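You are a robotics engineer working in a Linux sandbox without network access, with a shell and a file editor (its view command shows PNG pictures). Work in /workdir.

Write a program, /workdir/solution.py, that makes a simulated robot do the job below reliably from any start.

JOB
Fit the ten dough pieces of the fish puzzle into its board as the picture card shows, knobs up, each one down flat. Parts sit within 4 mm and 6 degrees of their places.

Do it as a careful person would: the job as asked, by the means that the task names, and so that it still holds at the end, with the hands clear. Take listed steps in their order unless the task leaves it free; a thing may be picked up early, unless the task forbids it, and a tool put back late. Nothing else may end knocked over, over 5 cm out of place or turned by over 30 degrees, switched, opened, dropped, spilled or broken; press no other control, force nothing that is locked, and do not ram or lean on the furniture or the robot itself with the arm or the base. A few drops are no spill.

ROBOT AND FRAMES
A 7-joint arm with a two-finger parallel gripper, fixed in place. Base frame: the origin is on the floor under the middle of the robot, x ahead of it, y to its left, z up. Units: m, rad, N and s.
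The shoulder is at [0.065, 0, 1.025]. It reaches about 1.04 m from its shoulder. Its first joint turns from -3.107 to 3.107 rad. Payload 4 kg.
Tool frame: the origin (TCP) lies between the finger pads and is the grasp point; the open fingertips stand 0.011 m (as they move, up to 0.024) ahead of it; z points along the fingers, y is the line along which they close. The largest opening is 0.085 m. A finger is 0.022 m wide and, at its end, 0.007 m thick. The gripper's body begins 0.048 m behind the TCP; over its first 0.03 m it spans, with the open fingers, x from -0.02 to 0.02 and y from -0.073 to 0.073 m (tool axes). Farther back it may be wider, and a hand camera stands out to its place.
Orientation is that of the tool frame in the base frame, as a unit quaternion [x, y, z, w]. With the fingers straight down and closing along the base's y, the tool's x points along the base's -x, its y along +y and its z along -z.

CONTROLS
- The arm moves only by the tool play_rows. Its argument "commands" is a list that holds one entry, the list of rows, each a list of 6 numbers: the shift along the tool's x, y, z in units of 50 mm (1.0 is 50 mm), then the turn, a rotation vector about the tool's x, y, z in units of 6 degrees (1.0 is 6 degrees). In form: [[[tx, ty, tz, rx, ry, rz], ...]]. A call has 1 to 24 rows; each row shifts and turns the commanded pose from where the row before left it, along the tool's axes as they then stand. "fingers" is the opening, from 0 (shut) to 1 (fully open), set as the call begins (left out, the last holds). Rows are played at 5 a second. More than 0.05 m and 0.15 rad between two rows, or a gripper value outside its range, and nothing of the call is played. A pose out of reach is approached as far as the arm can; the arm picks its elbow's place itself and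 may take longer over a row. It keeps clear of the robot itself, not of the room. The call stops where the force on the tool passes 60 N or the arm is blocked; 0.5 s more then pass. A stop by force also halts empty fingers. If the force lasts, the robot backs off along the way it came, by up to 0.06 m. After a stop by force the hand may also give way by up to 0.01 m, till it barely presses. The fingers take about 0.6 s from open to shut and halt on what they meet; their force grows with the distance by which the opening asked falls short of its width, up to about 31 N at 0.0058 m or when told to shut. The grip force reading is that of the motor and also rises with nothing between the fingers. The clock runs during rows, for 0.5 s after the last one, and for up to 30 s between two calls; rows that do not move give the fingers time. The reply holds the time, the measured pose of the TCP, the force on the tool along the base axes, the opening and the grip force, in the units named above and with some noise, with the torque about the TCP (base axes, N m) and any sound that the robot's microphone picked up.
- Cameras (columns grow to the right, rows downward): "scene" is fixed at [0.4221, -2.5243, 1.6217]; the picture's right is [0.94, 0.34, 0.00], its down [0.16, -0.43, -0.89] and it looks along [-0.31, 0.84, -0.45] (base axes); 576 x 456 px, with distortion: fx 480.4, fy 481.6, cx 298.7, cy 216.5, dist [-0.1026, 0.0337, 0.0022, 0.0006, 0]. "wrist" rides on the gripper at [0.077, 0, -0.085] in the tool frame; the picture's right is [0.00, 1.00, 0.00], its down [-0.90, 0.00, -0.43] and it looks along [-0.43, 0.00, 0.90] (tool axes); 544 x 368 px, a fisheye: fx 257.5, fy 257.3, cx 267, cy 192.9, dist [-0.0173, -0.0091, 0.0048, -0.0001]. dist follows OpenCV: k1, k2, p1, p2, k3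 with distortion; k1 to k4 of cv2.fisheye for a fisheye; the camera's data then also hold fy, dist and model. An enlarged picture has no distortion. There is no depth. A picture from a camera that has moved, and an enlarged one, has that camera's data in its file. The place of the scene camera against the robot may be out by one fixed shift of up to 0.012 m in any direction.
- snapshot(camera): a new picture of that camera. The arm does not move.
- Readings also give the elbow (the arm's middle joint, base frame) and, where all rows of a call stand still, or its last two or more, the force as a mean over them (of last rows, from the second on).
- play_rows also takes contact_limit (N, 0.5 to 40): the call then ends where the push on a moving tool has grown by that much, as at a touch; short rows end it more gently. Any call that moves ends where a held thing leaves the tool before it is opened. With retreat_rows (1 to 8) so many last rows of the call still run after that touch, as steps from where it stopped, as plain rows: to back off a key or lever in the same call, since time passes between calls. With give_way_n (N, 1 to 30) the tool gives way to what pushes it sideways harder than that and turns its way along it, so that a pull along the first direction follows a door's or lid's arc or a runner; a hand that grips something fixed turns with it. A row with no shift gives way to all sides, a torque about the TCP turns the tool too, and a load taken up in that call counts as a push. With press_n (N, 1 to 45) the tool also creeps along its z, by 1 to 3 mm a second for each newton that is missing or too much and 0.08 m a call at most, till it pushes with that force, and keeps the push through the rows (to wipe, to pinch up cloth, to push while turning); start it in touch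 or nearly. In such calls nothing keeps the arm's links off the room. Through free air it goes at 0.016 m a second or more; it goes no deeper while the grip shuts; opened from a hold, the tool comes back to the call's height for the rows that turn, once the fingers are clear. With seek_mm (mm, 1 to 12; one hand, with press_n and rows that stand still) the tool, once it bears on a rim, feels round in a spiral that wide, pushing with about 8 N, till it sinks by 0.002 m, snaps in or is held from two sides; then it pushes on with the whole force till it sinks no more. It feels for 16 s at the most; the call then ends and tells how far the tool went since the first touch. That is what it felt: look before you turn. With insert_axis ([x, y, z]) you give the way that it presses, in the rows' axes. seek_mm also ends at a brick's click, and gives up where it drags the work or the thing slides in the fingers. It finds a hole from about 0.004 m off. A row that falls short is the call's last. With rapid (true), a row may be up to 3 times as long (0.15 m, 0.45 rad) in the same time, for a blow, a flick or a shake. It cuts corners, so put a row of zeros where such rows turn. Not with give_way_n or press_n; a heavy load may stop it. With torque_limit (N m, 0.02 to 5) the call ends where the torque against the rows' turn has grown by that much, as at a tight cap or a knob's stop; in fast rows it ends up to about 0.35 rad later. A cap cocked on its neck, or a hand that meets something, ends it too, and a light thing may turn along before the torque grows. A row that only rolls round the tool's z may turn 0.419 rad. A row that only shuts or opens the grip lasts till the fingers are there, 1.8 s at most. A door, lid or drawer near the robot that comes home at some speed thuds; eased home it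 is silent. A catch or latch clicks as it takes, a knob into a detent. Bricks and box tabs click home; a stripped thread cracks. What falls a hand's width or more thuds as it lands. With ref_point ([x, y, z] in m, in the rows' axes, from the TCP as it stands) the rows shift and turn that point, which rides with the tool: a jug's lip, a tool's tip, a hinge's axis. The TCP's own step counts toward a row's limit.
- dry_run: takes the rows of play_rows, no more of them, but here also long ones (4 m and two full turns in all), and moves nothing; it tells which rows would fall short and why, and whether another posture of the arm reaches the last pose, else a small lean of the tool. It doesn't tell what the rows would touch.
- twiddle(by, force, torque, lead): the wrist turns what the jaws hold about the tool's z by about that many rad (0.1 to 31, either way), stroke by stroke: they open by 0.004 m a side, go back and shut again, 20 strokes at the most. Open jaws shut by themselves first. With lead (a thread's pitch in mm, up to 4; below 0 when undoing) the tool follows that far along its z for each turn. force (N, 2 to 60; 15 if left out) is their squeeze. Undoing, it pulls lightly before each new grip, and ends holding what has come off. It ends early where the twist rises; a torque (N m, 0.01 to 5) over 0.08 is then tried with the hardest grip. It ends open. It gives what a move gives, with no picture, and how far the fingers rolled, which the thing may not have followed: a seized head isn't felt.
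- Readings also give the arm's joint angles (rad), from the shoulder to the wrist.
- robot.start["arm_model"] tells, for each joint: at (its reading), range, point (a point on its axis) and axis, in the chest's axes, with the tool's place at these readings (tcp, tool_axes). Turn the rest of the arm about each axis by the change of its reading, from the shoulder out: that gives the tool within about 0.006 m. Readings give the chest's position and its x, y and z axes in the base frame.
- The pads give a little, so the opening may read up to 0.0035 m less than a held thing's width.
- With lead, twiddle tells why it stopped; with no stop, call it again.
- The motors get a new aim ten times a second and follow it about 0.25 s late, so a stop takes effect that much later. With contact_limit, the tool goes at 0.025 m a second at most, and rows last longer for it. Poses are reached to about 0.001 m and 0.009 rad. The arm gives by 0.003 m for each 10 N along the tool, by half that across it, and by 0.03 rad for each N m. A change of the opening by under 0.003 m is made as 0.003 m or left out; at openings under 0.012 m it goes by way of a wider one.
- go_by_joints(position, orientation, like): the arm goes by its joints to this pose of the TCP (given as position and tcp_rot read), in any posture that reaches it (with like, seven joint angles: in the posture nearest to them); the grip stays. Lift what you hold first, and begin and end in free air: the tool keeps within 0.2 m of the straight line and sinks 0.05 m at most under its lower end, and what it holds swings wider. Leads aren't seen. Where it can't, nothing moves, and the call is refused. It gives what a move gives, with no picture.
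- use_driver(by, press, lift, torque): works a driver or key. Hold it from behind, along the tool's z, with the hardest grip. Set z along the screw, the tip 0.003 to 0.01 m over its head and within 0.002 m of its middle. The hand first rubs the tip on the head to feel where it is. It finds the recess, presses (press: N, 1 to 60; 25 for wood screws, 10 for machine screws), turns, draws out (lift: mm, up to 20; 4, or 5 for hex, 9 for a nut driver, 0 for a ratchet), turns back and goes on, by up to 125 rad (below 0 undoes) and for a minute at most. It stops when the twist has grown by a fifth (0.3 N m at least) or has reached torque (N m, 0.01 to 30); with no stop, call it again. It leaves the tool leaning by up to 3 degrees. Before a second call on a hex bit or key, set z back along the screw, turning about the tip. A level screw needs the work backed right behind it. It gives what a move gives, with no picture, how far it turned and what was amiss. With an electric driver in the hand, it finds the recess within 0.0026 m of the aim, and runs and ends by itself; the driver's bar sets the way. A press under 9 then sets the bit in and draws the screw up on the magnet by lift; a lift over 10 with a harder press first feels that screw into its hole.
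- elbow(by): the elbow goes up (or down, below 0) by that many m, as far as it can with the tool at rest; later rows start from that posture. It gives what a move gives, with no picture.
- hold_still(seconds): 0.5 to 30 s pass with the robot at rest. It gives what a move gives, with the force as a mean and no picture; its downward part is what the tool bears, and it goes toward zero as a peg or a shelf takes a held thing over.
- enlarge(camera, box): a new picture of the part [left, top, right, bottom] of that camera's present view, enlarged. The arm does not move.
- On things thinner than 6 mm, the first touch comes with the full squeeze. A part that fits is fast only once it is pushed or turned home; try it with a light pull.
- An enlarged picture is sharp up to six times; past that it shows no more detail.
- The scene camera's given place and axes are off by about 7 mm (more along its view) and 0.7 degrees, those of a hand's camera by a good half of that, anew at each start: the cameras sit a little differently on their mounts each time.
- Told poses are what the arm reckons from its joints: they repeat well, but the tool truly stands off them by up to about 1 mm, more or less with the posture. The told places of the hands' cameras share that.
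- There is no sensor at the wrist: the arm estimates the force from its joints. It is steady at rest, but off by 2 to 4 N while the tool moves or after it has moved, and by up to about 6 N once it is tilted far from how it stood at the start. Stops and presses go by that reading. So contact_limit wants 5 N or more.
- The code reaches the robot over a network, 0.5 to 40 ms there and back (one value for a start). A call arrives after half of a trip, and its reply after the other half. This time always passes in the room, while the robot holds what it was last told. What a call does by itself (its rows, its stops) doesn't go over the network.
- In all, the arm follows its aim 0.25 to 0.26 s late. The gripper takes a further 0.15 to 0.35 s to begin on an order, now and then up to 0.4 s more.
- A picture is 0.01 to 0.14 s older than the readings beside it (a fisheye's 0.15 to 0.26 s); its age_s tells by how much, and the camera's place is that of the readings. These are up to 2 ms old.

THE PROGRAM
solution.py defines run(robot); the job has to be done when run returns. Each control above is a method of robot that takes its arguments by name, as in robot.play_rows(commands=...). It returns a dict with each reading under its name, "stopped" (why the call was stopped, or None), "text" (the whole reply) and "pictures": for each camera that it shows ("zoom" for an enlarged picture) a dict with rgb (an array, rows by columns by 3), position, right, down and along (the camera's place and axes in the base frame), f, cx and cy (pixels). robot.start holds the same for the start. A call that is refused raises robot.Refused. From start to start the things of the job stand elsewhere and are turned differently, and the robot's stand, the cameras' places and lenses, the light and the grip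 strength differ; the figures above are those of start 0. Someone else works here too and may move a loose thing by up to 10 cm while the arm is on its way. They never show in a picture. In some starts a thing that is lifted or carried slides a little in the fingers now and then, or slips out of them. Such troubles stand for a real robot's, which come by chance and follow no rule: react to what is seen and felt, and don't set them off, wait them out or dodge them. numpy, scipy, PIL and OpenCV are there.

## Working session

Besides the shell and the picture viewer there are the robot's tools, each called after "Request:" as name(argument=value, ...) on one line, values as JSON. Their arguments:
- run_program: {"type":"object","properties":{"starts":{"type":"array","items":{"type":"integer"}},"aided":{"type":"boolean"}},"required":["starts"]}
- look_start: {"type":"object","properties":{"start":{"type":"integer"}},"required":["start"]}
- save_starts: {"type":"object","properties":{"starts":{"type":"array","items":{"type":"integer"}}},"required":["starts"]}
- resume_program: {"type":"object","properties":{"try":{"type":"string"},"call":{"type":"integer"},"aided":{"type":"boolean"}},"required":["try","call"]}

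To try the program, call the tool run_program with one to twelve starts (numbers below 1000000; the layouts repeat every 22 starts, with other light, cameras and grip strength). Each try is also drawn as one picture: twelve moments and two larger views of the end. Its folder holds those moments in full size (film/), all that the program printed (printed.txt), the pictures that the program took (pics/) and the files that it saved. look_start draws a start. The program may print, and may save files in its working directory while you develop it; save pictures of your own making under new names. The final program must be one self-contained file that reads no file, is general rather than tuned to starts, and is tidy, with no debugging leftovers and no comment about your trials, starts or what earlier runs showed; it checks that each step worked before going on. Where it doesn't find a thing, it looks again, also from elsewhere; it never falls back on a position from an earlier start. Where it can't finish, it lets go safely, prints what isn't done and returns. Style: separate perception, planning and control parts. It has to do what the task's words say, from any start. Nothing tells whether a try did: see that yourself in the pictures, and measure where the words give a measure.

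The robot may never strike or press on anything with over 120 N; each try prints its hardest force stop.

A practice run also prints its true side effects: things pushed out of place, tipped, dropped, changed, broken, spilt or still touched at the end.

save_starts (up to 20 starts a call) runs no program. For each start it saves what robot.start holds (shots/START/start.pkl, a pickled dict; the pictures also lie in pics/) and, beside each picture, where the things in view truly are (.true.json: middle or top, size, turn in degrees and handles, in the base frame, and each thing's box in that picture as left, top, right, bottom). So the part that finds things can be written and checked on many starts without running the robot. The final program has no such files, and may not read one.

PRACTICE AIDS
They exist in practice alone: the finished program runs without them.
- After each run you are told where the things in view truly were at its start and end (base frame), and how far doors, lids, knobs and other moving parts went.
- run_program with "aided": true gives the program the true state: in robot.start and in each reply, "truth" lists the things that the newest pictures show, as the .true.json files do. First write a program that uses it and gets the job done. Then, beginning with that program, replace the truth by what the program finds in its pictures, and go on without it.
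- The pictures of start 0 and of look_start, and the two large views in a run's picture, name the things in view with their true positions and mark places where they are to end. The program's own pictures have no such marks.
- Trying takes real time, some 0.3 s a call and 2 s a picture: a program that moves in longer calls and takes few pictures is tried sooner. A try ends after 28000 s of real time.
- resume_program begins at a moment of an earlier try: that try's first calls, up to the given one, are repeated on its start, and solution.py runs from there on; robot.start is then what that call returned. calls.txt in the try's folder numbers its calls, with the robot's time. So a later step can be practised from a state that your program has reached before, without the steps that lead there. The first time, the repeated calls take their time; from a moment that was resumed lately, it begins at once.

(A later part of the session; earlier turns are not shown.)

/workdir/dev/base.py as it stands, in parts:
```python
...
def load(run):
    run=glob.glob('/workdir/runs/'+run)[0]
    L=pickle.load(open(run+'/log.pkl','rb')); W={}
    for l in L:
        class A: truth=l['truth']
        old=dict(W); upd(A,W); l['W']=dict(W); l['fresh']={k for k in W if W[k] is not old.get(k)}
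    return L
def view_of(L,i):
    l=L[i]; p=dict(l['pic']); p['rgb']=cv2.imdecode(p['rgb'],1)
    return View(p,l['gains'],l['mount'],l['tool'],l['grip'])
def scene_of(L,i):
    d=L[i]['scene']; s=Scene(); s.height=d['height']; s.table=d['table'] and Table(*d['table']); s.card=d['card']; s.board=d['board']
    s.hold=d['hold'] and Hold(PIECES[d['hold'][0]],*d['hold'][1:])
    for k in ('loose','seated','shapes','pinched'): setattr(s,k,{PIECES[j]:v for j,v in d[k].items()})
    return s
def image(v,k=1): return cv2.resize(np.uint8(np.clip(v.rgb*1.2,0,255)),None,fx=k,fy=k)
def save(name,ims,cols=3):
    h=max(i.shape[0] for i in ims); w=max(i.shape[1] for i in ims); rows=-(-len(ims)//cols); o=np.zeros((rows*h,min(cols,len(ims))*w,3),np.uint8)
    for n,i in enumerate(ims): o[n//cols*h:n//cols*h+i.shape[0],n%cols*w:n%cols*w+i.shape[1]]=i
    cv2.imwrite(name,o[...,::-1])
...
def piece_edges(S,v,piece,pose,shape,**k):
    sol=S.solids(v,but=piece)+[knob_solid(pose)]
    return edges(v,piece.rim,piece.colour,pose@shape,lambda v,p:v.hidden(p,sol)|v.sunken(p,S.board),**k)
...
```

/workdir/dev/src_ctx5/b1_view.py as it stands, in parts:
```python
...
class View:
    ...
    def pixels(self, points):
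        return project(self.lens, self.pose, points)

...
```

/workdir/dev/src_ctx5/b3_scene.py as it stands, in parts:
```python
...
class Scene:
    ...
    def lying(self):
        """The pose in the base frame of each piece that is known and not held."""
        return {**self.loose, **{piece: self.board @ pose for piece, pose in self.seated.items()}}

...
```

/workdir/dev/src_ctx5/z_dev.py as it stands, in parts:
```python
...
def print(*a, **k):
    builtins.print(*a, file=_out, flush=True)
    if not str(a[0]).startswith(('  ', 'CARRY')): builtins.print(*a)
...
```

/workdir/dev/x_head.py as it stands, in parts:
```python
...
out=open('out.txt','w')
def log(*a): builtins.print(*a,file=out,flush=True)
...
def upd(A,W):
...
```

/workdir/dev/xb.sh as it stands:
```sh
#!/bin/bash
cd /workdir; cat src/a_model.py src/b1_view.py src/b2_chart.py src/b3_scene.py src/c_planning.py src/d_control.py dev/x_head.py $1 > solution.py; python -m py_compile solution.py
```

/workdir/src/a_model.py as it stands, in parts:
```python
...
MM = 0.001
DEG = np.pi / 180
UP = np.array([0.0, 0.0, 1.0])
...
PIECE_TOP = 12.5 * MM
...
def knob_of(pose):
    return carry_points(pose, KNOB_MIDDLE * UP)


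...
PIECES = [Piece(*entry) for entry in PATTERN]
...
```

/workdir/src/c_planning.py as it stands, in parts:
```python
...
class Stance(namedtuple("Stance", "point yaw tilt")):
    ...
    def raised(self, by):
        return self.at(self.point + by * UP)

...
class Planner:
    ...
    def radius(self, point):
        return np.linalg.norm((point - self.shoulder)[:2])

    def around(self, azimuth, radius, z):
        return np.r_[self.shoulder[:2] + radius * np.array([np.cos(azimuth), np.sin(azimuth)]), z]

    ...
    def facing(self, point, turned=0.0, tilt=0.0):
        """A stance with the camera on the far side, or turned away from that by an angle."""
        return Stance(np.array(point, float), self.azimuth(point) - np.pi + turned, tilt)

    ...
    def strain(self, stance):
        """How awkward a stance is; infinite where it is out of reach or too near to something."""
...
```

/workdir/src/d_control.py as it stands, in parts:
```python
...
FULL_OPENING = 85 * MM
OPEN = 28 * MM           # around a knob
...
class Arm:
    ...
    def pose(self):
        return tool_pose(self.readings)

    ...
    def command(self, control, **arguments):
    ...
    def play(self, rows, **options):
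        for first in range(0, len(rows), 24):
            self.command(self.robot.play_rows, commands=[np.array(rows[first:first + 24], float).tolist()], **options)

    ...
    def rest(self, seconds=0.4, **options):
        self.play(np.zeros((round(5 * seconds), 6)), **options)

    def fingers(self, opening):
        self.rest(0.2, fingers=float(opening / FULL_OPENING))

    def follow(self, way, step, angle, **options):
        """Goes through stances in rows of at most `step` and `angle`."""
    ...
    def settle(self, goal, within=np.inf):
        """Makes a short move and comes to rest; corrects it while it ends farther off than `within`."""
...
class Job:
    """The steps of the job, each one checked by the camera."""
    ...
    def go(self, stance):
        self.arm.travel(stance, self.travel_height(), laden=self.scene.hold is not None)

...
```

```bash
cd /workdir && cat > dev/e24.py <<'EOF'
SEED=1
def run(robot):
    J=Job(robot); A=J.arm; pl=J.planner; W={}; rng=np.random.default_rng(SEED)
    def truth():
        class T: truth=robot.enlarge(camera='wrist',box=[200,100,340,300])['truth']
        upd(T,W)
    A.fingers(OPEN); A.rest(0.2*SEED)
    for az in (45,20,70):
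        J.go(pl.facing(pl.around(az*DEG,0.45,1.1),0,0.2))
        class T: truth=robot.snapshot(camera='wrist')['truth']
        upd(T,W)
    f=lambda mm: float(mm*MM/FULL_OPENING)
    wig=lambda n: [[0,0,0,0,0,0.01*(-1)**k] for k in range(n)]
    for i in range(10):
        if i not in W or not 0.3<pl.radius(W[i][:3,3])<0.82: continue
        J.go(pl.facing(knob_of(W[i]),0,12*DEG).raised(0.03)); truth()
        for turned,m in zip((0,50,-50,25,-25,70,-70,10,-10,35,-35,60),np.r_[rng.permutation(6),rng.permutation(6)]):
            a=pl.facing(knob_of(W[i]),turned*DEG,(8 if pl.radius(W[i][:3,3])<0.7 else 28)*DEG)
            if not np.isfinite(pl.strain(a)): continue
            try: A.follow([a.raised(0.02)],0.03,7*DEG); A.settle(a)
            except Setback: continue
            t=A.readings['t']; ev=0; r=A.readings
            try:
                if m==0: A.fingers(11.05*MM); r=A.readings; A.rest(3)
                if m==1: A.fingers(9.8*MM); r=A.readings; A.rest(3)
                if m==2: A.rest(4.6,fingers=f(11.05)); r=A.readings
                if m==3: A.fingers(11.05*MM); r=A.readings; A.command(robot.hold_still,seconds=3.5)
                if m==4: A.play(wig(6),fingers=f(11.05)); r=A.readings; A.play(wig(16))
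                if m==5: A.fingers(12.1*MM); r=A.readings; A.rest(3)
            except Setback: ev=1
            e=A.readings
            log(i,m,ev,round(r['t']-t,1),r['grip_width'],r['grip_force'],round(e['t']-t,1),e['grip_width'],e['grip_force'])
            for _ in range(3):
                try: A.fingers(OPEN); A.follow([a.raised(0.02)],0.01,7*DEG); break
                except Setback: pass
            if ev or max(r['grip_force'],e['grip_force'])>12 or e['grip_force']<0.8 and m!=5: break
            truth()
EOF
dev/xb.sh dev/e24.py
```

```text
(no output)
```

Request:
run_program(starts=[13,7], aided=true)

```text
start 13: the program ran to its end; ended at 504 s after 350 calls; force stops 0; side effects: none; picture: runs/043_start13/film.png
truly, at the start (base frame, m): puzzle board middle [0.589, 0.47, 0.738], turned -43.0 degrees; puzzle piece middle [0.852, 0.279, 0.747], turned 132.0 degrees; puzzle piece middle [0.38, 0.405, 0.747], turned 163.0 degrees; puzzle piece middle [0.666, 0.132, 0.747], turned -113.0 degrees; puzzle piece middle [0.456, 0.729, 0.747], turned 34.0 degrees; puzzle piece middle [0.501, 0.223, 0.747], turned 132.0 degrees; puzzle piece middle [0.375, 0.627, 0.747], turned 48.0 degrees; puzzle piece middle [0.691, 0.28, 0.747], turned 115.0 degrees; puzzle piece middle [0.266, 0.473, 0.747], turned -94.0 degrees; puzzle piece middle [0.756, 0.208, 0.747], turned -29.0 degrees; puzzle piece middle [0.338, 0.536, 0.747], turned -178.0 degrees
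truly, at the end (base frame, m): puzzle board middle [0.589, 0.47, 0.738], turned -43.0 degrees; puzzle piece middle [0.852, 0.279, 0.747], turned 132.0 degrees; puzzle piece middle [0.38, 0.404, 0.747], turned 165.0 degrees; puzzle piece middle [0.666, 0.132, 0.747], turned -113.0 degrees; puzzle piece middle [0.456, 0.729, 0.747], turned 34.0 degrees; puzzle piece middle [0.502, 0.223, 0.747], turned 132.0 degrees; puzzle piece middle [0.376, 0.625, 0.747], turned 48.0 degrees; puzzle piece middle [0.693, 0.279, 0.747], turned 116.0 degrees; puzzle piece middle [0.272, 0.472, 0.747], turned -92.0 degrees; puzzle piece middle [0.757, 0.207, 0.747], turned -29.0 degrees; puzzle piece middle [0.336, 0.536, 0.747], turned -179.0 degrees

start 7: the program ran to its end; ended at 1100 s after 747 calls; force stops 0; side effects: none; picture: runs/043_start7/film.png
truly, at the start (base frame, m): puzzle board middle [0.517, 0.386, 0.738], turned -45.0 degrees; puzzle piece middle [0.773, 0.268, 0.747], turned 106.0 degrees; puzzle piece middle [0.407, 0.206, 0.747], turned -114.0 degrees; puzzle piece middle [0.558, 0.067, 0.747], turned 64.0 degrees; puzzle piece middle [0.466, 0.628, 0.747], turned 42.0 degrees; puzzle piece middle [0.663, 0.134, 0.747], turned 6.0 degrees; puzzle piece middle [0.288, 0.542, 0.747], turned -48.0 degrees; puzzle piece middle [0.237, 0.459, 0.747], turned 35.0 degrees; puzzle piece middle [0.477, 0.102, 0.747], turned 34.0 degrees; puzzle piece middle [0.347, 0.646, 0.747], turned -86.0 degrees
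truly, at the end (base frame, m): puzzle board middle [0.517, 0.386, 0.738], turned -45.0 degrees; puzzle piece middle [0.773, 0.272, 0.747], turned 106.0 degrees; puzzle piece middle [0.408, 0.209, 0.747], turned -114.0 degrees; puzzle piece middle [0.559, 0.068, 0.747], turned 64.0 degrees; puzzle piece middle [0.465, 0.632, 0.747], turned 42.0 degrees; puzzle piece middle [0.662, 0.135, 0.747], turned 7.0 degrees; puzzle piece middle [0.29, 0.544, 0.747], turned -47.0 degrees; puzzle piece middle [0.224, 0.468, 0.747], turned 36.0 degrees; puzzle piece middle [0.478, 0.102, 0.747], turned 34.0 degrees; puzzle piece middle [0.346, 0.646, 0.747], turned -88.0 degrees; picture card middle [0.744, 0.537, 0.858], turned -44.0 degrees
truly, parts that move: top drawer slides from 0 (shut) to 475 (open) mm: 0 at the start, 0 to 0 on the way, 0 at the end; mini oven door turns from 0 (shut) to 88 (open) degrees: -0 at the start, -0 to -0 on the way, -0 at the end; second drawer slides from 0 (shut) to 475 (open) mm: 0 at the start, 0 to 0 on the way, 0 at the end
```

```bash
cd /workdir && sort -k2,2n -s runs/043_start13/out.txt | tr '\n' '|' | sed 's/0\.0//g' | fold -w 200; echo; echo; awk '{e=($3==1||$6>12||$9>12||($9<0.8&&$2!=5)); n[$2]++; k[$2]+=e; f[$2]+=$9} END{for(m in n) print m,k[m],n[m],f[m]/n[m]}' runs/043_start7/out.txt;  awk '{e=($3==1||$6>12||$9>12||($9<0.8&&$2!=5)); if(e) print}' runs/043_start7/out.txt
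```

```text
1 0 0 1.1 123 5.5 4.6 12 3.2|5 0 0 1.1 129 6.7 4.6 12 3.5|5 0 0 1.2 129 6.4 4.7 12 3.6|6 0 0 1.3 123 3.9 4.8 12 3.0|9 0 0 1.0 123 5.8 4.5 12 4.1|1 1 0 1.4 12 5.4 4.9 105 10.1|2 1 0 1.1 123 7.4 4.7 117
 4.7|4 1 0 1.2 12 7.7 4.7 117 6.1|5 1 0 1.3 117 6.6 4.9 111 6.3|5 1 0 1.1 117 8.4 4.7 111 7.1|7 1 0 1.2 12 8.3 4.7 117 5.7|1 2 0 5.5 12 3.3 5.5 12 3.3|1 2 1  285 0.1 3.1 108 |5 2 0 5.5 12 2.7 5.5 12 2
.7|5 2 0 5.5 12 3.4 5.5 12 3.4|7 2 0 5.6 12 3.5 5.6 12 3.5|9 2 0 5.5 123 2.1 5.5 123 2.1|1 3 0 1.2 123 5.5 5.2 117 2.8|4 3 0 1.2 132 4.6 5.2 117 2.9|5 3 0 0.9 129 5.9 4.9 12 3.8|5 3 0 1.1 129 4.5 5.1 
12 2.9|7 3 0 1.0 129 4.6 5.0 123 2.8|9 3 0 1.2 123 5.5 5.2 12 3.3|1 4 0 1.7 123 3.9 5.4 12 2.9|2 4 1 1.7 123 3.7 3.7 141 0.1|4 4 0 1.8 123 4.8 5.5 12 3.3|5 4 0 1.8 12 4.5 5.5 12 4.1|5 4 0 1.8 12 4.6 5
.5 12 3.5|7 4 0 1.8 12 4.2 5.5 12 3.8|8 4 1 2.5 096 36.3 3.2 105 0.1|9 4 1  285 0.1 2.5 207 |1 5 0 1.6 132 1.5 5.1 129 0.8|2 5 0 1.3 129 3.2 4.9 129 1.2|4 5 1 1.1 132 2.3 2.8 12 |5 5 0 1.2 129 4.2 4.7
 123 2.0|5 5 0 1.1 132 4.1 4.7 123 1.9|6 5 1 1.1 129 16.6 2.1 12 0.1|7 5 1  285  2.2 129 1.3|9 5 0 1.1 129 3.7 4.7 123 1.8|

0 0 15 3.45333
1 0 14 6.01429
2 0 13 3.21538
3 1 14 2.99286
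4 3 16 3.13125
5 3 16 1.775
0 4 1 1.7 0.0122 4.3 3.6 0.0133 6.0
1 3 0 0.9 0.0129 4.7 4.9 0.0109 0.1
2 4 1 2.4 0.0092 30.4 3.1 0.0112 0.1
4 5 1 1.1 0.0122 31.3 2.0 0.0153 0.2
7 5 1 1.1 0.0129 15.2 2.0 0.0184 1.7
8 5 1 1.1 0.0122 16.7 1.9 0.0218 0.0
9 4 1 2.2 0.0082 0.0 2.7 0.0129 1.9
```

```bash
cd /workdir && cat > dev/ev.py <<'EOF'
import glob,sys,re,numpy as np
rows=[]
for pat in sys.argv[1:]:
  for d in sorted(glob.glob('runs/'+pat)):
    try: L=open(d+'/out.txt').read().split('\n')
    except: continue
    for i,l in enumerate(L):
        w=l.split()
        if w[:1]==['pinch'] and len(w)==4:
            n=L[i+1].split(); ev=n[0]=='STOP' or (n[0]=='steady' and (float(n[2])>9 or float(n[2])<0.7)) or float(w[3])>10
            rows.append((d[5:],float(w[1]),float(w[2])*1e3,float(w[3]),ev, float(n[2]) if n[0]=='steady' else np.nan))
import collections
by=collections.defaultdict(list)
for r in rows: by[r[0]].append(r)
for k,v in by.items():
    v=[r for r in v if r[1]>10.8]
    print(k,' '.join(f"{r[3]:.1f}{'*' if r[4] else ''}" for r in v)[:150])
R=[r for r in rows if r[1]>10.8]
for lo,hi in ((0,3.5),(3.5,4),(4,4.3),(4.3,4.6),(4.6,5),(5,6),(6,10),(10,99)):
    s=[r[4] for r in R if lo<=r[3]<hi]; print(lo,hi,sum(s),len(s))
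EOF
python dev/ev.py '03[4-9]*' '040*' '041*'
```

```text
034_start1 6.6 6.2 4.6 6.6 5.5 5.9 6.9 5.6 6.0 4.8 4.7 5.2 5.6 5.4 7.1
034_start2 4.6 4.6 5.5 6.2 5.5 5.7 5.7 6.5 5.9 9.4 32.8* 2.3 4.6 6.3 4.9 8.8 5.6 9.9 3.2 4.0
034_start3 4.5 3.2 4.5 2.1 2.1 5.0 4.7 4.4 4.5
037_start3 3.7 3.6 5.3 4.0 3.8 5.7 3.9 3.7 5.4 4.9 4.9
037_start4 6.2 5.6 4.9 5.7 4.7 4.8 4.5 3.9 4.5 4.4 5.1 3.9 4.1 4.9
037_start5 3.9* 2.4 5.6 4.2 4.1 3.4* 4.5 4.1 4.2 4.9 4.7 5.1
037_start6 5.2 6.5 6.3 7.1* 4.8 5.2 6.2 6.5 7.1 6.5 5.5 6.7 7.8
040_start10 4.5 5.0 8.6 6.8 7.1 4.9 5.1 6.3 6.0 7.0
040_start11 5.9 4.3 5.9 4.3 5.3 4.9 5.5 4.7 6.1 4.9
040_start12 3.5 3.4 5.9 3.8 4.7 4.3 3.2 4.9 3.8 4.3 3.5
040_start7 6.2 5.4 6.0 5.8 4.2* 3.4 4.8 5.8 5.0 4.7* 0.0* 4.2* 0.0* 5.1 4.0 5.7 6.3 6.1
040_start8 6.6 5.9 4.5 5.1 5.2 7.6 6.5 7.5 5.7 6.2
040_start9 6.8 4.6 4.3 4.7 4.6 3.6 4.4 4.3 5.2 3.5 4.9
041_start13 4.8 5.2 5.0 42.2* 4.5 6.7 3.8* 0.1* 5.5 4.1* 16.5* 3.7* 6.0 6.8 4.2* 5.9 5.9 5.8 2.8* 4.8 6.6
041_start14 5.4 4.5 4.2 3.1 4.2 3.4 3.8 3.8 5.0 4.8 4.0 4.1 3.8 3.9 4.5 3.4
041_start15 4.7 4.2 3.9 4.4 4.6 4.3 4.9 4.3 5.2 4.6 5.2 3.9 3.5 4.7 4.6 4.2 5.0 4.4
041_start16 5.8 5.4 5.4 6.7 7.3 8.6* 4.6 5.1 6.3 6.8 5.9 6.4 5.7 6.4 7.6 4.6 6.6 5.2 5.2 7.2 5.0*
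0 3.5 5 17
3.5 4 3 23
4 4.3 4 18
4.3 4.6 0 24
4.6 5 1 40
5 6 1 62
6 10 2 53
10 99 3 3
```

```bash
cd /workdir && python - <<'EOF'
s=open('dev/e24.py').read()
a=s.index("                if m==0"); b=s.index("            except Setback: ev=1")
s=s[:a]+"                A.fingers((11.05,10.4,9.8,9.2,10.4,9.8)[m]*MM); r=A.readings; A.rest(3)\n"+s[b:]
s=s.replace("log(i,m,","log(i,(11.05,10.4,9.8,9.2,10.4,9.8)[m],").replace(" and m!=5","").replace("max(r['grip_force'],e['grip_force'])>12","max(r['grip_force'],e['grip_force'])>14").replace("SEED=1","SEED=2")
open('dev/e25.py','w').write(s)
EOF
dev/xb.sh dev/e25.py
cat > dev/ev2.sh <<'EOF'
for r in runs/$1*; do echo $r; awk '{e=($3==1||$6>14||$9>14||$9<0.8); n[$2]++; k[$2]+=e; if(!e){f[$2]+=$9; g[$2]+=$6; w[$2]+=$8; c[$2]++; if($6>mx[$2])mx[$2]=$6; if($9>mx[$2])mx[$2]=$9} else s=s" ["$1" "$2" "$5*1000"/"$6" "$8*1000"/"$9"]"} END{for(m in n) printf "  %s: %d/%d first %.1f max %.1f steady %.1f w %.1f\n", m,k[m],n[m],g[m]/(c[m]+1e-9),mx[m],f[m]/(c[m]+1e-9),1000*w[m]/(c[m]+1e-9); print s}' $r/out.txt | sort; done
EOF
chmod +x dev/ev2.sh
```

```text
(no output)
```

Request:
run_program(starts=[13,0,5], aided=true)

```text
start 13: the program ran to its end; ended at 705 s after 503 calls; force stops 0; side effects: none; picture: runs/044_start13/film.png
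truly, at the start (base frame, m): puzzle board middle [0.589, 0.47, 0.738], turned -43.0 degrees; puzzle piece middle [0.852, 0.279, 0.747], turned 132.0 degrees; puzzle piece middle [0.38, 0.405, 0.747], turned 163.0 degrees; puzzle piece middle [0.666, 0.132, 0.747], turned -113.0 degrees; puzzle piece middle [0.456, 0.729, 0.747], turned 34.0 degrees; puzzle piece middle [0.501, 0.223, 0.747], turned 132.0 degrees; puzzle piece middle [0.375, 0.627, 0.747], turned 48.0 degrees; puzzle piece middle [0.691, 0.28, 0.747], turned 115.0 degrees; puzzle piece middle [0.266, 0.473, 0.747], turned -94.0 degrees; puzzle piece middle [0.756, 0.208, 0.747], turned -29.0 degrees; puzzle piece middle [0.338, 0.536, 0.747], turned -178.0 degrees
truly, at the end (base frame, m): puzzle board middle [0.589, 0.47, 0.738], turned -43.0 degrees; puzzle piece middle [0.852, 0.279, 0.747], turned 132.0 degrees; puzzle piece middle [0.381, 0.403, 0.747], turned 164.0 degrees; puzzle piece middle [0.666, 0.13, 0.747], turned -113.0 degrees; puzzle piece middle [0.456, 0.729, 0.747], turned 34.0 degrees; puzzle piece middle [0.5, 0.223, 0.747], turned 130.0 degrees; puzzle piece middle [0.411, 0.687, 0.747], turned 43.0 degrees; puzzle piece middle [0.702, 0.277, 0.747], turned 115.0 degrees; puzzle piece middle [0.271, 0.474, 0.747], turned -93.0 degrees; puzzle piece middle [0.757, 0.206, 0.747], turned -29.0 degrees; puzzle piece middle [0.331, 0.536, 0.747], turned -178.0 degrees

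start 0: the program ran to its end; ended at 343 s after 260 calls; force stops 0; side effects: none; picture: runs/044_start0/film.png
truly, at the start (base frame, m): puzzle board middle [0.47, 0.436, 0.738], turned -43.0 degrees; puzzle piece middle [0.701, 0.204, 0.747], turned -49.0 degrees; puzzle piece middle [0.408, 0.248, 0.747], turned -160.0 degrees; puzzle piece middle [0.459, 0.137, 0.747], turned 34.0 degrees; puzzle piece middle [0.308, 0.74, 0.747], turned 21.0 degrees; puzzle piece middle [0.532, 0.074, 0.747], turned -75.0 degrees; puzzle piece middle [0.222, 0.676, 0.747], turned 166.0 degrees; puzzle piece middle [0.56, 0.203, 0.747], turned 51.0 degrees; puzzle piece middle [0.212, 0.435, 0.747], turned 80.0 degrees; puzzle piece middle [0.629, 0.29, 0.747], turned -131.0 degrees; puzzle piece middle [0.089, 0.548, 0.747], turned 162.0 degrees
truly, at the end (base frame, m): puzzle board middle [0.47, 0.436, 0.738], turned -43.0 degrees; puzzle piece middle [0.409, 0.248, 0.747], turned -160.0 degrees; puzzle piece middle [0.46, 0.137, 0.747], turned 33.0 degrees; puzzle piece middle [0.31, 0.741, 0.747], turned 22.0 degrees; puzzle piece middle [0.532, 0.073, 0.747], turned -76.0 degrees; puzzle piece middle [0.222, 0.676, 0.747], turned 166.0 degrees; puzzle piece middle [0.563, 0.201, 0.747], turned 55.0 degrees; puzzle piece middle [0.21, 0.436, 0.747], turned 80.0 degrees; puzzle piece middle [0.629, 0.289, 0.747], turned -131.0 degrees; puzzle piece middle [0.089, 0.548, 0.747], turned 162.0 degrees
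truly, parts that move: top drawer slides from 0 (shut) to 475 (open) mm: 0 at the start, 0 to 0 on the way, 0 at the end; mini oven door turns from 0 (shut) to 88 (open) degrees: -0 at the start, -0 to -0 on the way, -0 at the end; second drawer slides from 0 (shut) to 475 (open) mm: 0 at the start, 0 to 0 on the way, 0 at the end

start 5: the program ran to its end; ended at 1142 s after 797 calls; force stops 0; side effects: none; picture: runs/044_start5/film.png
truly, at the start (base frame, m): puzzle board middle [0.409, 0.431, 0.738], turned -39.0 degrees; puzzle piece middle [0.687, 0.291, 0.747], turned 32.0 degrees; puzzle piece middle [0.256, 0.311, 0.747], turned -154.0 degrees; puzzle piece middle [0.618, 0.132, 0.747], turned 147.0 degrees; puzzle piece middle [0.221, 0.674, 0.747], turned 41.0 degrees; puzzle piece middle [0.466, 0.073, 0.747], turned -111.0 degrees; puzzle piece middle [0.233, 0.548, 0.747], turned -53.0 degrees; puzzle piece middle [0.522, 0.187, 0.747], turned -25.0 degrees; puzzle piece middle [0.164, 0.42, 0.747], turned -148.0 degrees; puzzle piece middle [0.34, 0.227, 0.747], turned -60.0 degrees; puzzle piece middle [0.035, 0.512, 0.747], turned -44.0 degrees
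truly, at the end (base frame, m): puzzle board middle [0.409, 0.431, 0.738], turned -39.0 degrees; puzzle piece middle [0.686, 0.29, 0.747], turned 31.0 degrees; puzzle piece middle [0.255, 0.309, 0.747], turned -155.0 degrees; puzzle piece middle [0.225, 0.669, 0.747], turned 43.0 degrees; puzzle piece middle [0.464, 0.071, 0.747], turned -109.0 degrees; puzzle piece middle [0.234, 0.543, 0.747], turned -53.0 degrees; puzzle piece middle [0.514, 0.174, 0.747], turned -24.0 degrees; puzzle piece middle [0.179, 0.411, 0.747], turned -147.0 degrees; puzzle piece middle [0.245, 0.231, 0.747], turned -58.0 degrees; puzzle piece middle [0.041, 0.508, 0.747], turned -45.0 degrees
truly, parts that move: top drawer slides from 0 (shut) to 475 (open) mm: 0 at the start, 0 to 0 on the way, 0 at the end; mini oven door turns from 0 (shut) to 88 (open) degrees: -0 at the start, -0 to -0 on the way, -0 at the end
```

```bash
cd /workdir && dev/ev2.sh 044
```

```text
runs/044_start0
  10.4: 2/7 first 7.4 max 8.3 steady 5.1 w 11.4
  11.05: 0/2 first 5.8 max 6.3 steady 3.7 w 11.5
  9.2: 1/5 first 8.0 max 9.6 steady 7.1 w 11.0
  9.8: 7/12 first 9.0 max 11.8 steady 6.4 w 10.6
 [0 9.8 11.9/12.2 11.2/2.5] [1 9.8 11.9/10.8 18.9/1.5] [2 9.8 12.3/10.2 19.6/0.0] [3 10.4 12.3/7.8 11.5/1.9] [4 9.8 11.9/10.6 11.5/7.5] [5 10.4 11.9/7.1 10.9/2.7] [6 9.2 10.9/9.4 8.8/12.1] [7 9.8 28.3/0.0 10.5/1.6] [8 9.8 11.5/10.1 19.6/0.0] [9 9.8 11.9/9.3 11.9/29.6]
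runs/044_start13
  10.4: 2/18 first 5.9 max 7.8 steady 3.9 w 11.9
  11.05: 2/9 first 5.4 max 6.3 steady 3.4 w 12.0
  9.2: 0/10 first 9.2 max 10.1 steady 7.0 w 11.2
  9.8: 2/20 first 8.5 max 9.7 steady 6.3 w 11.3
 [1 11.05 12.9/4.0 12/6.7] [2 10.4 12.3/5.1 19.5/0.0] [4 9.8 12/11.0 13.2/2.3] [5 9.8 11.7/11.4 11.1/6.1] [7 10.4 12.3/5.3 10.8/0.3] [8 11.05 12.3/3.4 11.7/0.2]
runs/044_start5
  10.4: 0/31 first 5.4 max 6.4 steady 3.7 w 12.2
  11.05: 2/17 first 4.4 max 5.5 steady 2.8 w 12.3
  9.2: 0/15 first 7.3 max 9.9 steady 5.9 w 11.4
  9.8: 0/29 first 6.6 max 9.0 steady 4.8 w 11.6
 [0 11.05 13.1/4.2 13.1/3.8] [9 11.05 12.8/3.7 12.8/4.4]
```

```bash
cd /workdir && for s in 0 13; do echo start $s; awk '{e=($3==1||$6>14||$9>14||$9<0.8); printf "%s %s t%s %.1f/%s>%.1f/%s%s\n",$2,$1,$4,$5*1000,$6,$8*1000,$9,(e?" *"$7:"")}' runs/044_start$s/out.txt | sort -k1,1n -s | awk '{if($1!=p){printf "\n%s: ",$1;p=$1}; $1=""; printf "%s |",$0}'; echo; done
```

```text
start 0

9.2:  0 t2.0 11.2/6.4>11.2/5.8 | 1 t1.5 10.9/7.7>10.9/8.3 | 2 t1.7 11.2/8.5>11.2/6.5 | 3 t1.3 11.5/9.6>10.9/7.7 | 6 t1.1 10.9/9.4>8.8/12.1 *2.7 |
9.8:  0 t1.1 11.9/12.2>11.2/2.5 *3.5 | 1 t1.3 11.5/8.0>11.5/5.2 | 1 t1.1 11.9/10.8>18.9/1.5 *3.0 | 2 t1.1 12.3/9.6>11.2/6.4 | 2 t1.1 12.3/10.2>19.6/0.0 *3.2 | 3 t1.3 11.2/7.7>11.2/6.8 | 4 t1.1 11.9/10.6>11.5/7.5 *2.6 | 6 t1.1 11.9/11.8>8.8/10.7 | 7 t1.3 11.5/8.1>10.5/2.9 | 7 t0.0 28.3/0.0>10.5/1.6 *2.6 | 8 t1.1 11.5/10.1>19.6/0.0 *3.2 | 9 t1.1 11.9/9.3>11.9/29.6 *3.2 |
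10.4:  1 t1.0 12.3/7.2>11.5/4.6 | 1 t0.9 12.3/7.8>11.5/5.1 | 3 t1.1 12.3/7.5>11.5/5.2 | 3 t1.6 11.5/6.1>11.2/4.9 | 3 t1.1 12.3/7.8>11.5/1.9 *3.0 | 5 t1.1 11.9/7.1>10.9/2.7 *2.4 | 7 t1.0 11.9/8.3>11.5/5.6 |
11.05:  3 t1.1 12.3/6.3>11.5/4.0 | 3 t1.1 12.3/5.4>11.5/3.5 |
start 13

9.2:  1 t1.8 11.1/7.9>11.1/7.7 | 2 t1.1 12.0/9.9>11.1/6.8 | 2 t1.2 12.0/10.0>11.1/7.2 | 4 t1.1 12.0/9.5>11.1/6.4 | 6 t1.1 12.0/9.2>11.1/6.5 | 6 t1.1 11.7/8.6>11.1/6.4 | 8 t1.7 11.1/8.5>11.1/7.1 | 8 t1.2 11.7/10.1>11.1/8.1 | 9 t1.1 11.7/9.3>11.1/6.8 | 9 t1.2 12.0/8.6>11.7/6.8 |
9.8:  1 t1.1 11.7/9.3>11.1/6.8 | 1 t1.1 12.0/8.3>11.7/5.3 | 2 t1.2 12.0/8.5>11.7/5.3 | 2 t1.1 12.0/7.9>11.7/6.1 | 4 t1.3 12.0/7.2>11.7/5.0 | 4 t1.2 12.0/11.0>13.2/2.3 *4.1 | 5 t1.1 11.7/11.4>11.1/6.1 *3.2 | 6 t1.1 11.7/7.0>11.7/5.6 | 6 t1.3 11.7/8.2>11.1/6.6 | 6 t1.1 11.7/8.3>11.7/5.8 | 6 t1.1 11.7/9.1>11.1/6.2 | 7 t1.1 11.7/9.5>11.1/6.9 | 8 t1.2 12.0/8.7>11.1/5.5 | 8 t1.1 11.7/9.7>11.1/7.2 | 8 t0.9 12.0/8.0>11.1/5.9 | 8 t1.2 11.7/9.6>11.1/7.3 | 9 t1.2 11.7/8.3>11.1/6.9 | 9 t1.3 11.7/7.8>11.1/6.4 | 9 t1.1 12.0/8.6>11.7/6.4 | 9 t1.2 11.1/8.3>11.1/7.7 |
10.4:  1 t1.1 12.3/5.7>12.0/4.1 | 2 t1.1 12.3/5.5>12.0/3.9 | 2 t1.1 12.9/7.7>12.0/3.7 | 2 t1.2 12.3/5.1>19.5/0.0 *3.9 | 5 t1.1 12.3/7.8>11.7/4.5 | 6 t1.1 12.3/6.0>12.0/3.8 | 6 t1.1 12.3/6.2>12.0/4.0 | 6 t1.1 12.0/5.3>11.7/3.7 | 6 t1.1 12.0/4.1>11.7/3.9 | 7 t1.1 12.3/5.5>12.0/3.1 | 7 t1.2 12.3/5.3>10.8/0.3 *4.1 | 8 t1.1 12.3/5.3>12.0/4.0 | 8 t1.1 12.3/6.1>12.0/3.7 | 8 t1.3 12.0/5.4>11.7/3.9 | 9 t0.9 12.3/6.7>11.7/4.5 | 9 t1.1 12.3/5.3>12.0/4.1 | 9 t1.2 12.3/5.2>12.0/3.5 | 9 t0.9 12.3/5.9>12.0/3.9 |
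11.05:  1 t1.3 12.9/4.0>12.0/6.7 *3.1 | 2 t1.0 12.9/5.7>12.0/3.1 | 2 t1.2 12.9/6.3>12.0/3.4 | 6 t1.1 12.3/5.1>12.0/3.2 | 6 t1.1 12.3/4.8>12.0/3.3 | 8 t1.2 12.0/5.9>12.0/3.6 | 8 t1.2 12.3/3.4>11.7/0.2 *2.9 | 9 t1.1 12.3/4.6>12.0/3.4 | 9 t1.1 12.0/5.2>12.0/3.6 |
```

```bash
cd /workdir && awk '/CARRY orange upper middle/{c++} c>=1&&c<=4' runs/041_start13/out.txt | grep -E "pic|confirm|loose|pinch|CARRY" | cut -c1-200 | head -40; cat dev/base.py; cat dev/v1.py
```

```text
CARRY orange upper middle 1.3 32 False t 501.0
  pic 82 pick call 456 t 509.1
   loose [-0.76  0.06  0.   -0.   -0.   -0.34  0.  ] 0.87 62+0
   pinch 11.05 0.0129 4.1
  pic 83 inspect call 467 t 521.7
   confirm orange upper middle [-0.32 -0.18  0.   -0.    0.   -0.08  3.83] 0.84 123+0 [-0.29 -0.04  0.39  0.14 -0.84 -0.01  0.44] 0.86 125+23
CARRY orange upper middle 1.3 32 False t 521.7
  pic 84 pick call 473 t 529.4
   loose [ 0.29  0.12  0.   -0.   -0.   -0.35 -0.  ] 0.89 65+0
   pinch 10.96 0.0105 16.5
  pic 85 inspect call 484 t 540.5
   confirm orange upper middle [-0.11  0.18 -0.   -0.    0.    0.08  3.83] 0.84 123+0 [-0.29  0.07  0.17 -0.15 -0.75  0.    0.31] 0.85 124+24
CARRY orange upper middle 1.3 32 False t 540.5
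  pic 86 pick call 490 t 548.2
   loose [ 0.01 -0.39  0.   -0.   -0.   -0.53 -0.  ] 0.89 66+0
   pinch 10.53 0.0096 33.0
  pic 87 inspect call 501 t 559.4
   confirm orange upper middle [ 0.61 -0.26 -0.   -0.    0.   -0.65 13.07] 0.78 114+0 [-0.63  0.   -0.85 -0.07 -0.95 -0.14 -0.37] 0.80 117+23
CARRY orange upper middle 1.4 32 False t 559.4
  pic 88 pick call 507 t 566.9
   loose [-0.52  0.13 -0.   -0.    0.   -0.6  -0.  ] 0.90 77+0
  pic 89 inspect call 517 t 577.4
   confirm orange upper middle [ 0.3  -0.15 -0.   -0.    0.   -0.62  8.65] 0.74 108+0 [-0.84 -0.01 -1.33 -0.27 -1.05 -0.34 -0.69] 0.73 106+23
import sys,time,glob,pickle; sys.path.insert(0,'/workdir')
import numpy as np
K=np.array([1e3,1e3,1e3,57.3,57.3,57.3])
for f in ('src/a_model.py','src/b1_view.py','src/b2_chart.py','src/b3_scene.py','src/c_planning.py'): exec(open('/workdir/'+f).read())
_h=open('/workdir/dev/x_head.py').read(); exec(_h[_h.index('def truth_pose'):])
np.set_printoptions(precision=2,suppress=True,linewidth=190,legacy='1.25')
def show(s): return f"{np.round(s.fit.params*np.r_[K,100],2)} {s.fit.support:.2f} {s.fit.length}+{s.fit.extra}"
def load(run):
    run=glob.glob('/workdir/runs/'+run)[0]
    L=pickle.load(open(run+'/log.pkl','rb')); W={}
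    for l in L:
        class A: truth=l['truth']
        old=dict(W); upd(A,W); l['W']=dict(W); l['fresh']={k for k in W if W[k] is not old.get(k)}
    return L
def view_of(L,i):
    l=L[i]; p=dict(l['pic']); p['rgb']=cv2.imdecode(p['rgb'],1)
    return View(p,l['gains'],l['mount'],l['tool'],l['grip'])
def scene_of(L,i):
    d=L[i]['scene']; s=Scene(); s.height=d['height']; s.table=d['table'] and Table(*d['table']); s.card=d['card']; s.board=d['board']
    s.hold=d['hold'] and Hold(PIECES[d['hold'][0]],*d['hold'][1:])
    for k in ('loose','seated','shapes','pinched'): setattr(s,k,{PIECES[j]:v for j,v in d[k].items()})
    return s
def image(v,k=1): return cv2.resize(np.uint8(np.clip(v.rgb*1.2,0,255)),None,fx=k,fy=k)
def save(name,ims,cols=3):
    h=max(i.shape[0] for i in ims); w=max(i.shape[1] for i in ims); rows=-(-len(ims)//cols); o=np.zeros((rows*h,min(cols,len(ims))*w,3),np.uint8)
    for n,i in enumerate(ims): o[n//cols*h:n//cols*h+i.shape[0],n%cols*w:n%cols*w+i.shape[1]]=i
    cv2.imwrite(name,o[...,::-1])
def draw(v,rim,pose,solids=(),board=None,im=None,k=1):
    if im is None: im=image(v,k)
    P=carry_points(pose,rim.silhouette(carry_points(np.linalg.inv(pose),v.eye))[0]); h=v.hidden(P,solids)
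    if board is not None: h|=v.sunken(P,board)
    for q,hh in zip(v.pixels(P),h):
        if abs(q).max()<5000: cv2.circle(im,tuple(np.int32((q*k+(k-1)/2)*16)),14,(255,0,255) if hh else (0,255,255),-1,cv2.LINE_AA,4)
    return im
def edges(v,rim,colour,pose,obscured,reach=1,im=None,k=1):
    """yellow: expected silhouette, green: agreeing edges, red: others"""
    if im is None: im=image(v,k)
    P=carry_points(pose,rim.silhouette(carry_points(np.linalg.inv(pose),v.eye))[0]); out=rim.silhouette(carry_points(np.linalg.inv(pose),v.eye))[1]@np.linalg.inv(pose[:3,:3])
    h=obscured(v,P+0.8*MM*out); t=Trace(v,Feature(rim,colour,obscured),pose,reach*MM)
    def dot(q,c):
        if abs(q).max()<5000: cv2.circle(im,tuple(np.int32((q*k+(k-1)/2)*16)),20,c,-1,cv2.LINE_AA,4)
    for q,hh in zip(v.pixels(P),h):
        if not hh: dot(q,(0,0,0))
    if len(t.edges):
        for q,m,tol in zip(t.edges,t.misses(pose),t.tolerance): dot(q,(0,255,255) if abs(m)<1.8*tol else (255,0,255))
    return im
def piece_edges(S,v,piece,pose,shape,**k):
    sol=S.solids(v,but=piece)+[knob_solid(pose)]
    return edges(v,piece.rim,piece.colour,pose@shape,lambda v,p:v.hidden(p,sol)|v.sunken(p,S.board),**k)
def board_edges(S,v,pose,**k):
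    sol=S.solids(v); return edges(v,BOARD_RIM,'wood',pose,lambda v,p:v.hidden(p,sol),**k)

def cases_of(runs,word):
    for r in runs:
      for d in sorted(glob.glob('/workdir/runs/'+r)):
        L=load(d.split('/')[-1]); seen=set()
        for t in open(d+'/out.txt').read().split('\n'):
            w=t.split()
            if w and w[0]=='pic': i=int(w[1])
            if w and w[0]==word and i not in seen: seen.add(i); yield d.split('/')[-1],L,i,t

def layout(s):
    d=pickle.load(open('/workdir/dev/layouts.pkl','rb'))[s]; sc=Scene(); sc.table=Table(*d['table']); sc.card=d['card']; sc.board=d['board']
    sc.loose={PIECES[i]:v for i,v in d['loose'].items()}
    return sc,Planner(d['start'],sc,frame((0.0767,0,-0.0847)))
exec(open('dev/base.py').read())
run=sys.argv[1]; ids=list(map(int,sys.argv[2:])); L=load(run); ims=[]
for i in ids:
    S=scene_of(L,i); v=view_of(L,i); p=S.hold.piece; pose=v.tool@S.hold.pose
    ims.append(piece_edges(S,v,p,pose,S.hold.shape,reach=2))
    t=L[i]['W'].get((PIECES.index(p),'t')); print(i,v.rgb.shape,np.round(pose[:3,3],4),round(lean_of(pose)/DEG,1),t and (t['centre'],t['foot_top_z'],t['yaw'],t.get('tilt')),np.round(v.tool[:3,3],4))
save('/tmp/v.png',ims,2)
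```

```bash
cd /workdir && cat > dev/v2.py <<'EOF'
exec(open('dev/base.py').read())
run=sys.argv[1]; p=PIECES[int(sys.argv[2])]; ids=list(map(int,sys.argv[3:])); L=load(run); ims=[]
for i in ids:
    S=scene_of(L,i+1); v=view_of(L,i); pose=S.lying().get(p)
    if pose is None: ims.append(image(v)); continue
    im=piece_edges(S,v,p,pose,S.shapes[p],reach=2); c=np.int32(v.pixels(pose[:3,3]+PIECE_TOP*UP)); h=170
    ims.append(im[max(c[1]-h,0):c[1]+h,max(c[0]-h,0):c[0]+h]); print(i,np.round(S.shapes[p][:2,:2].ravel(),2),L[i]['W'].get((PIECES.index(p),'t'),{}).get('size'))
save('/tmp/v.png',ims,3)
EOF
python dev/v2.py 041_start13 3 83 87 89
```

```text
83 [0.98 0.02 0.02 0.98] [0.056, 0.062, 0.034]
87 [0.89 0.1  0.1  0.9 ] [0.056, 0.062, 0.034]
89 [0.84 0.15 0.15 0.87] [0.056, 0.062, 0.034]
```

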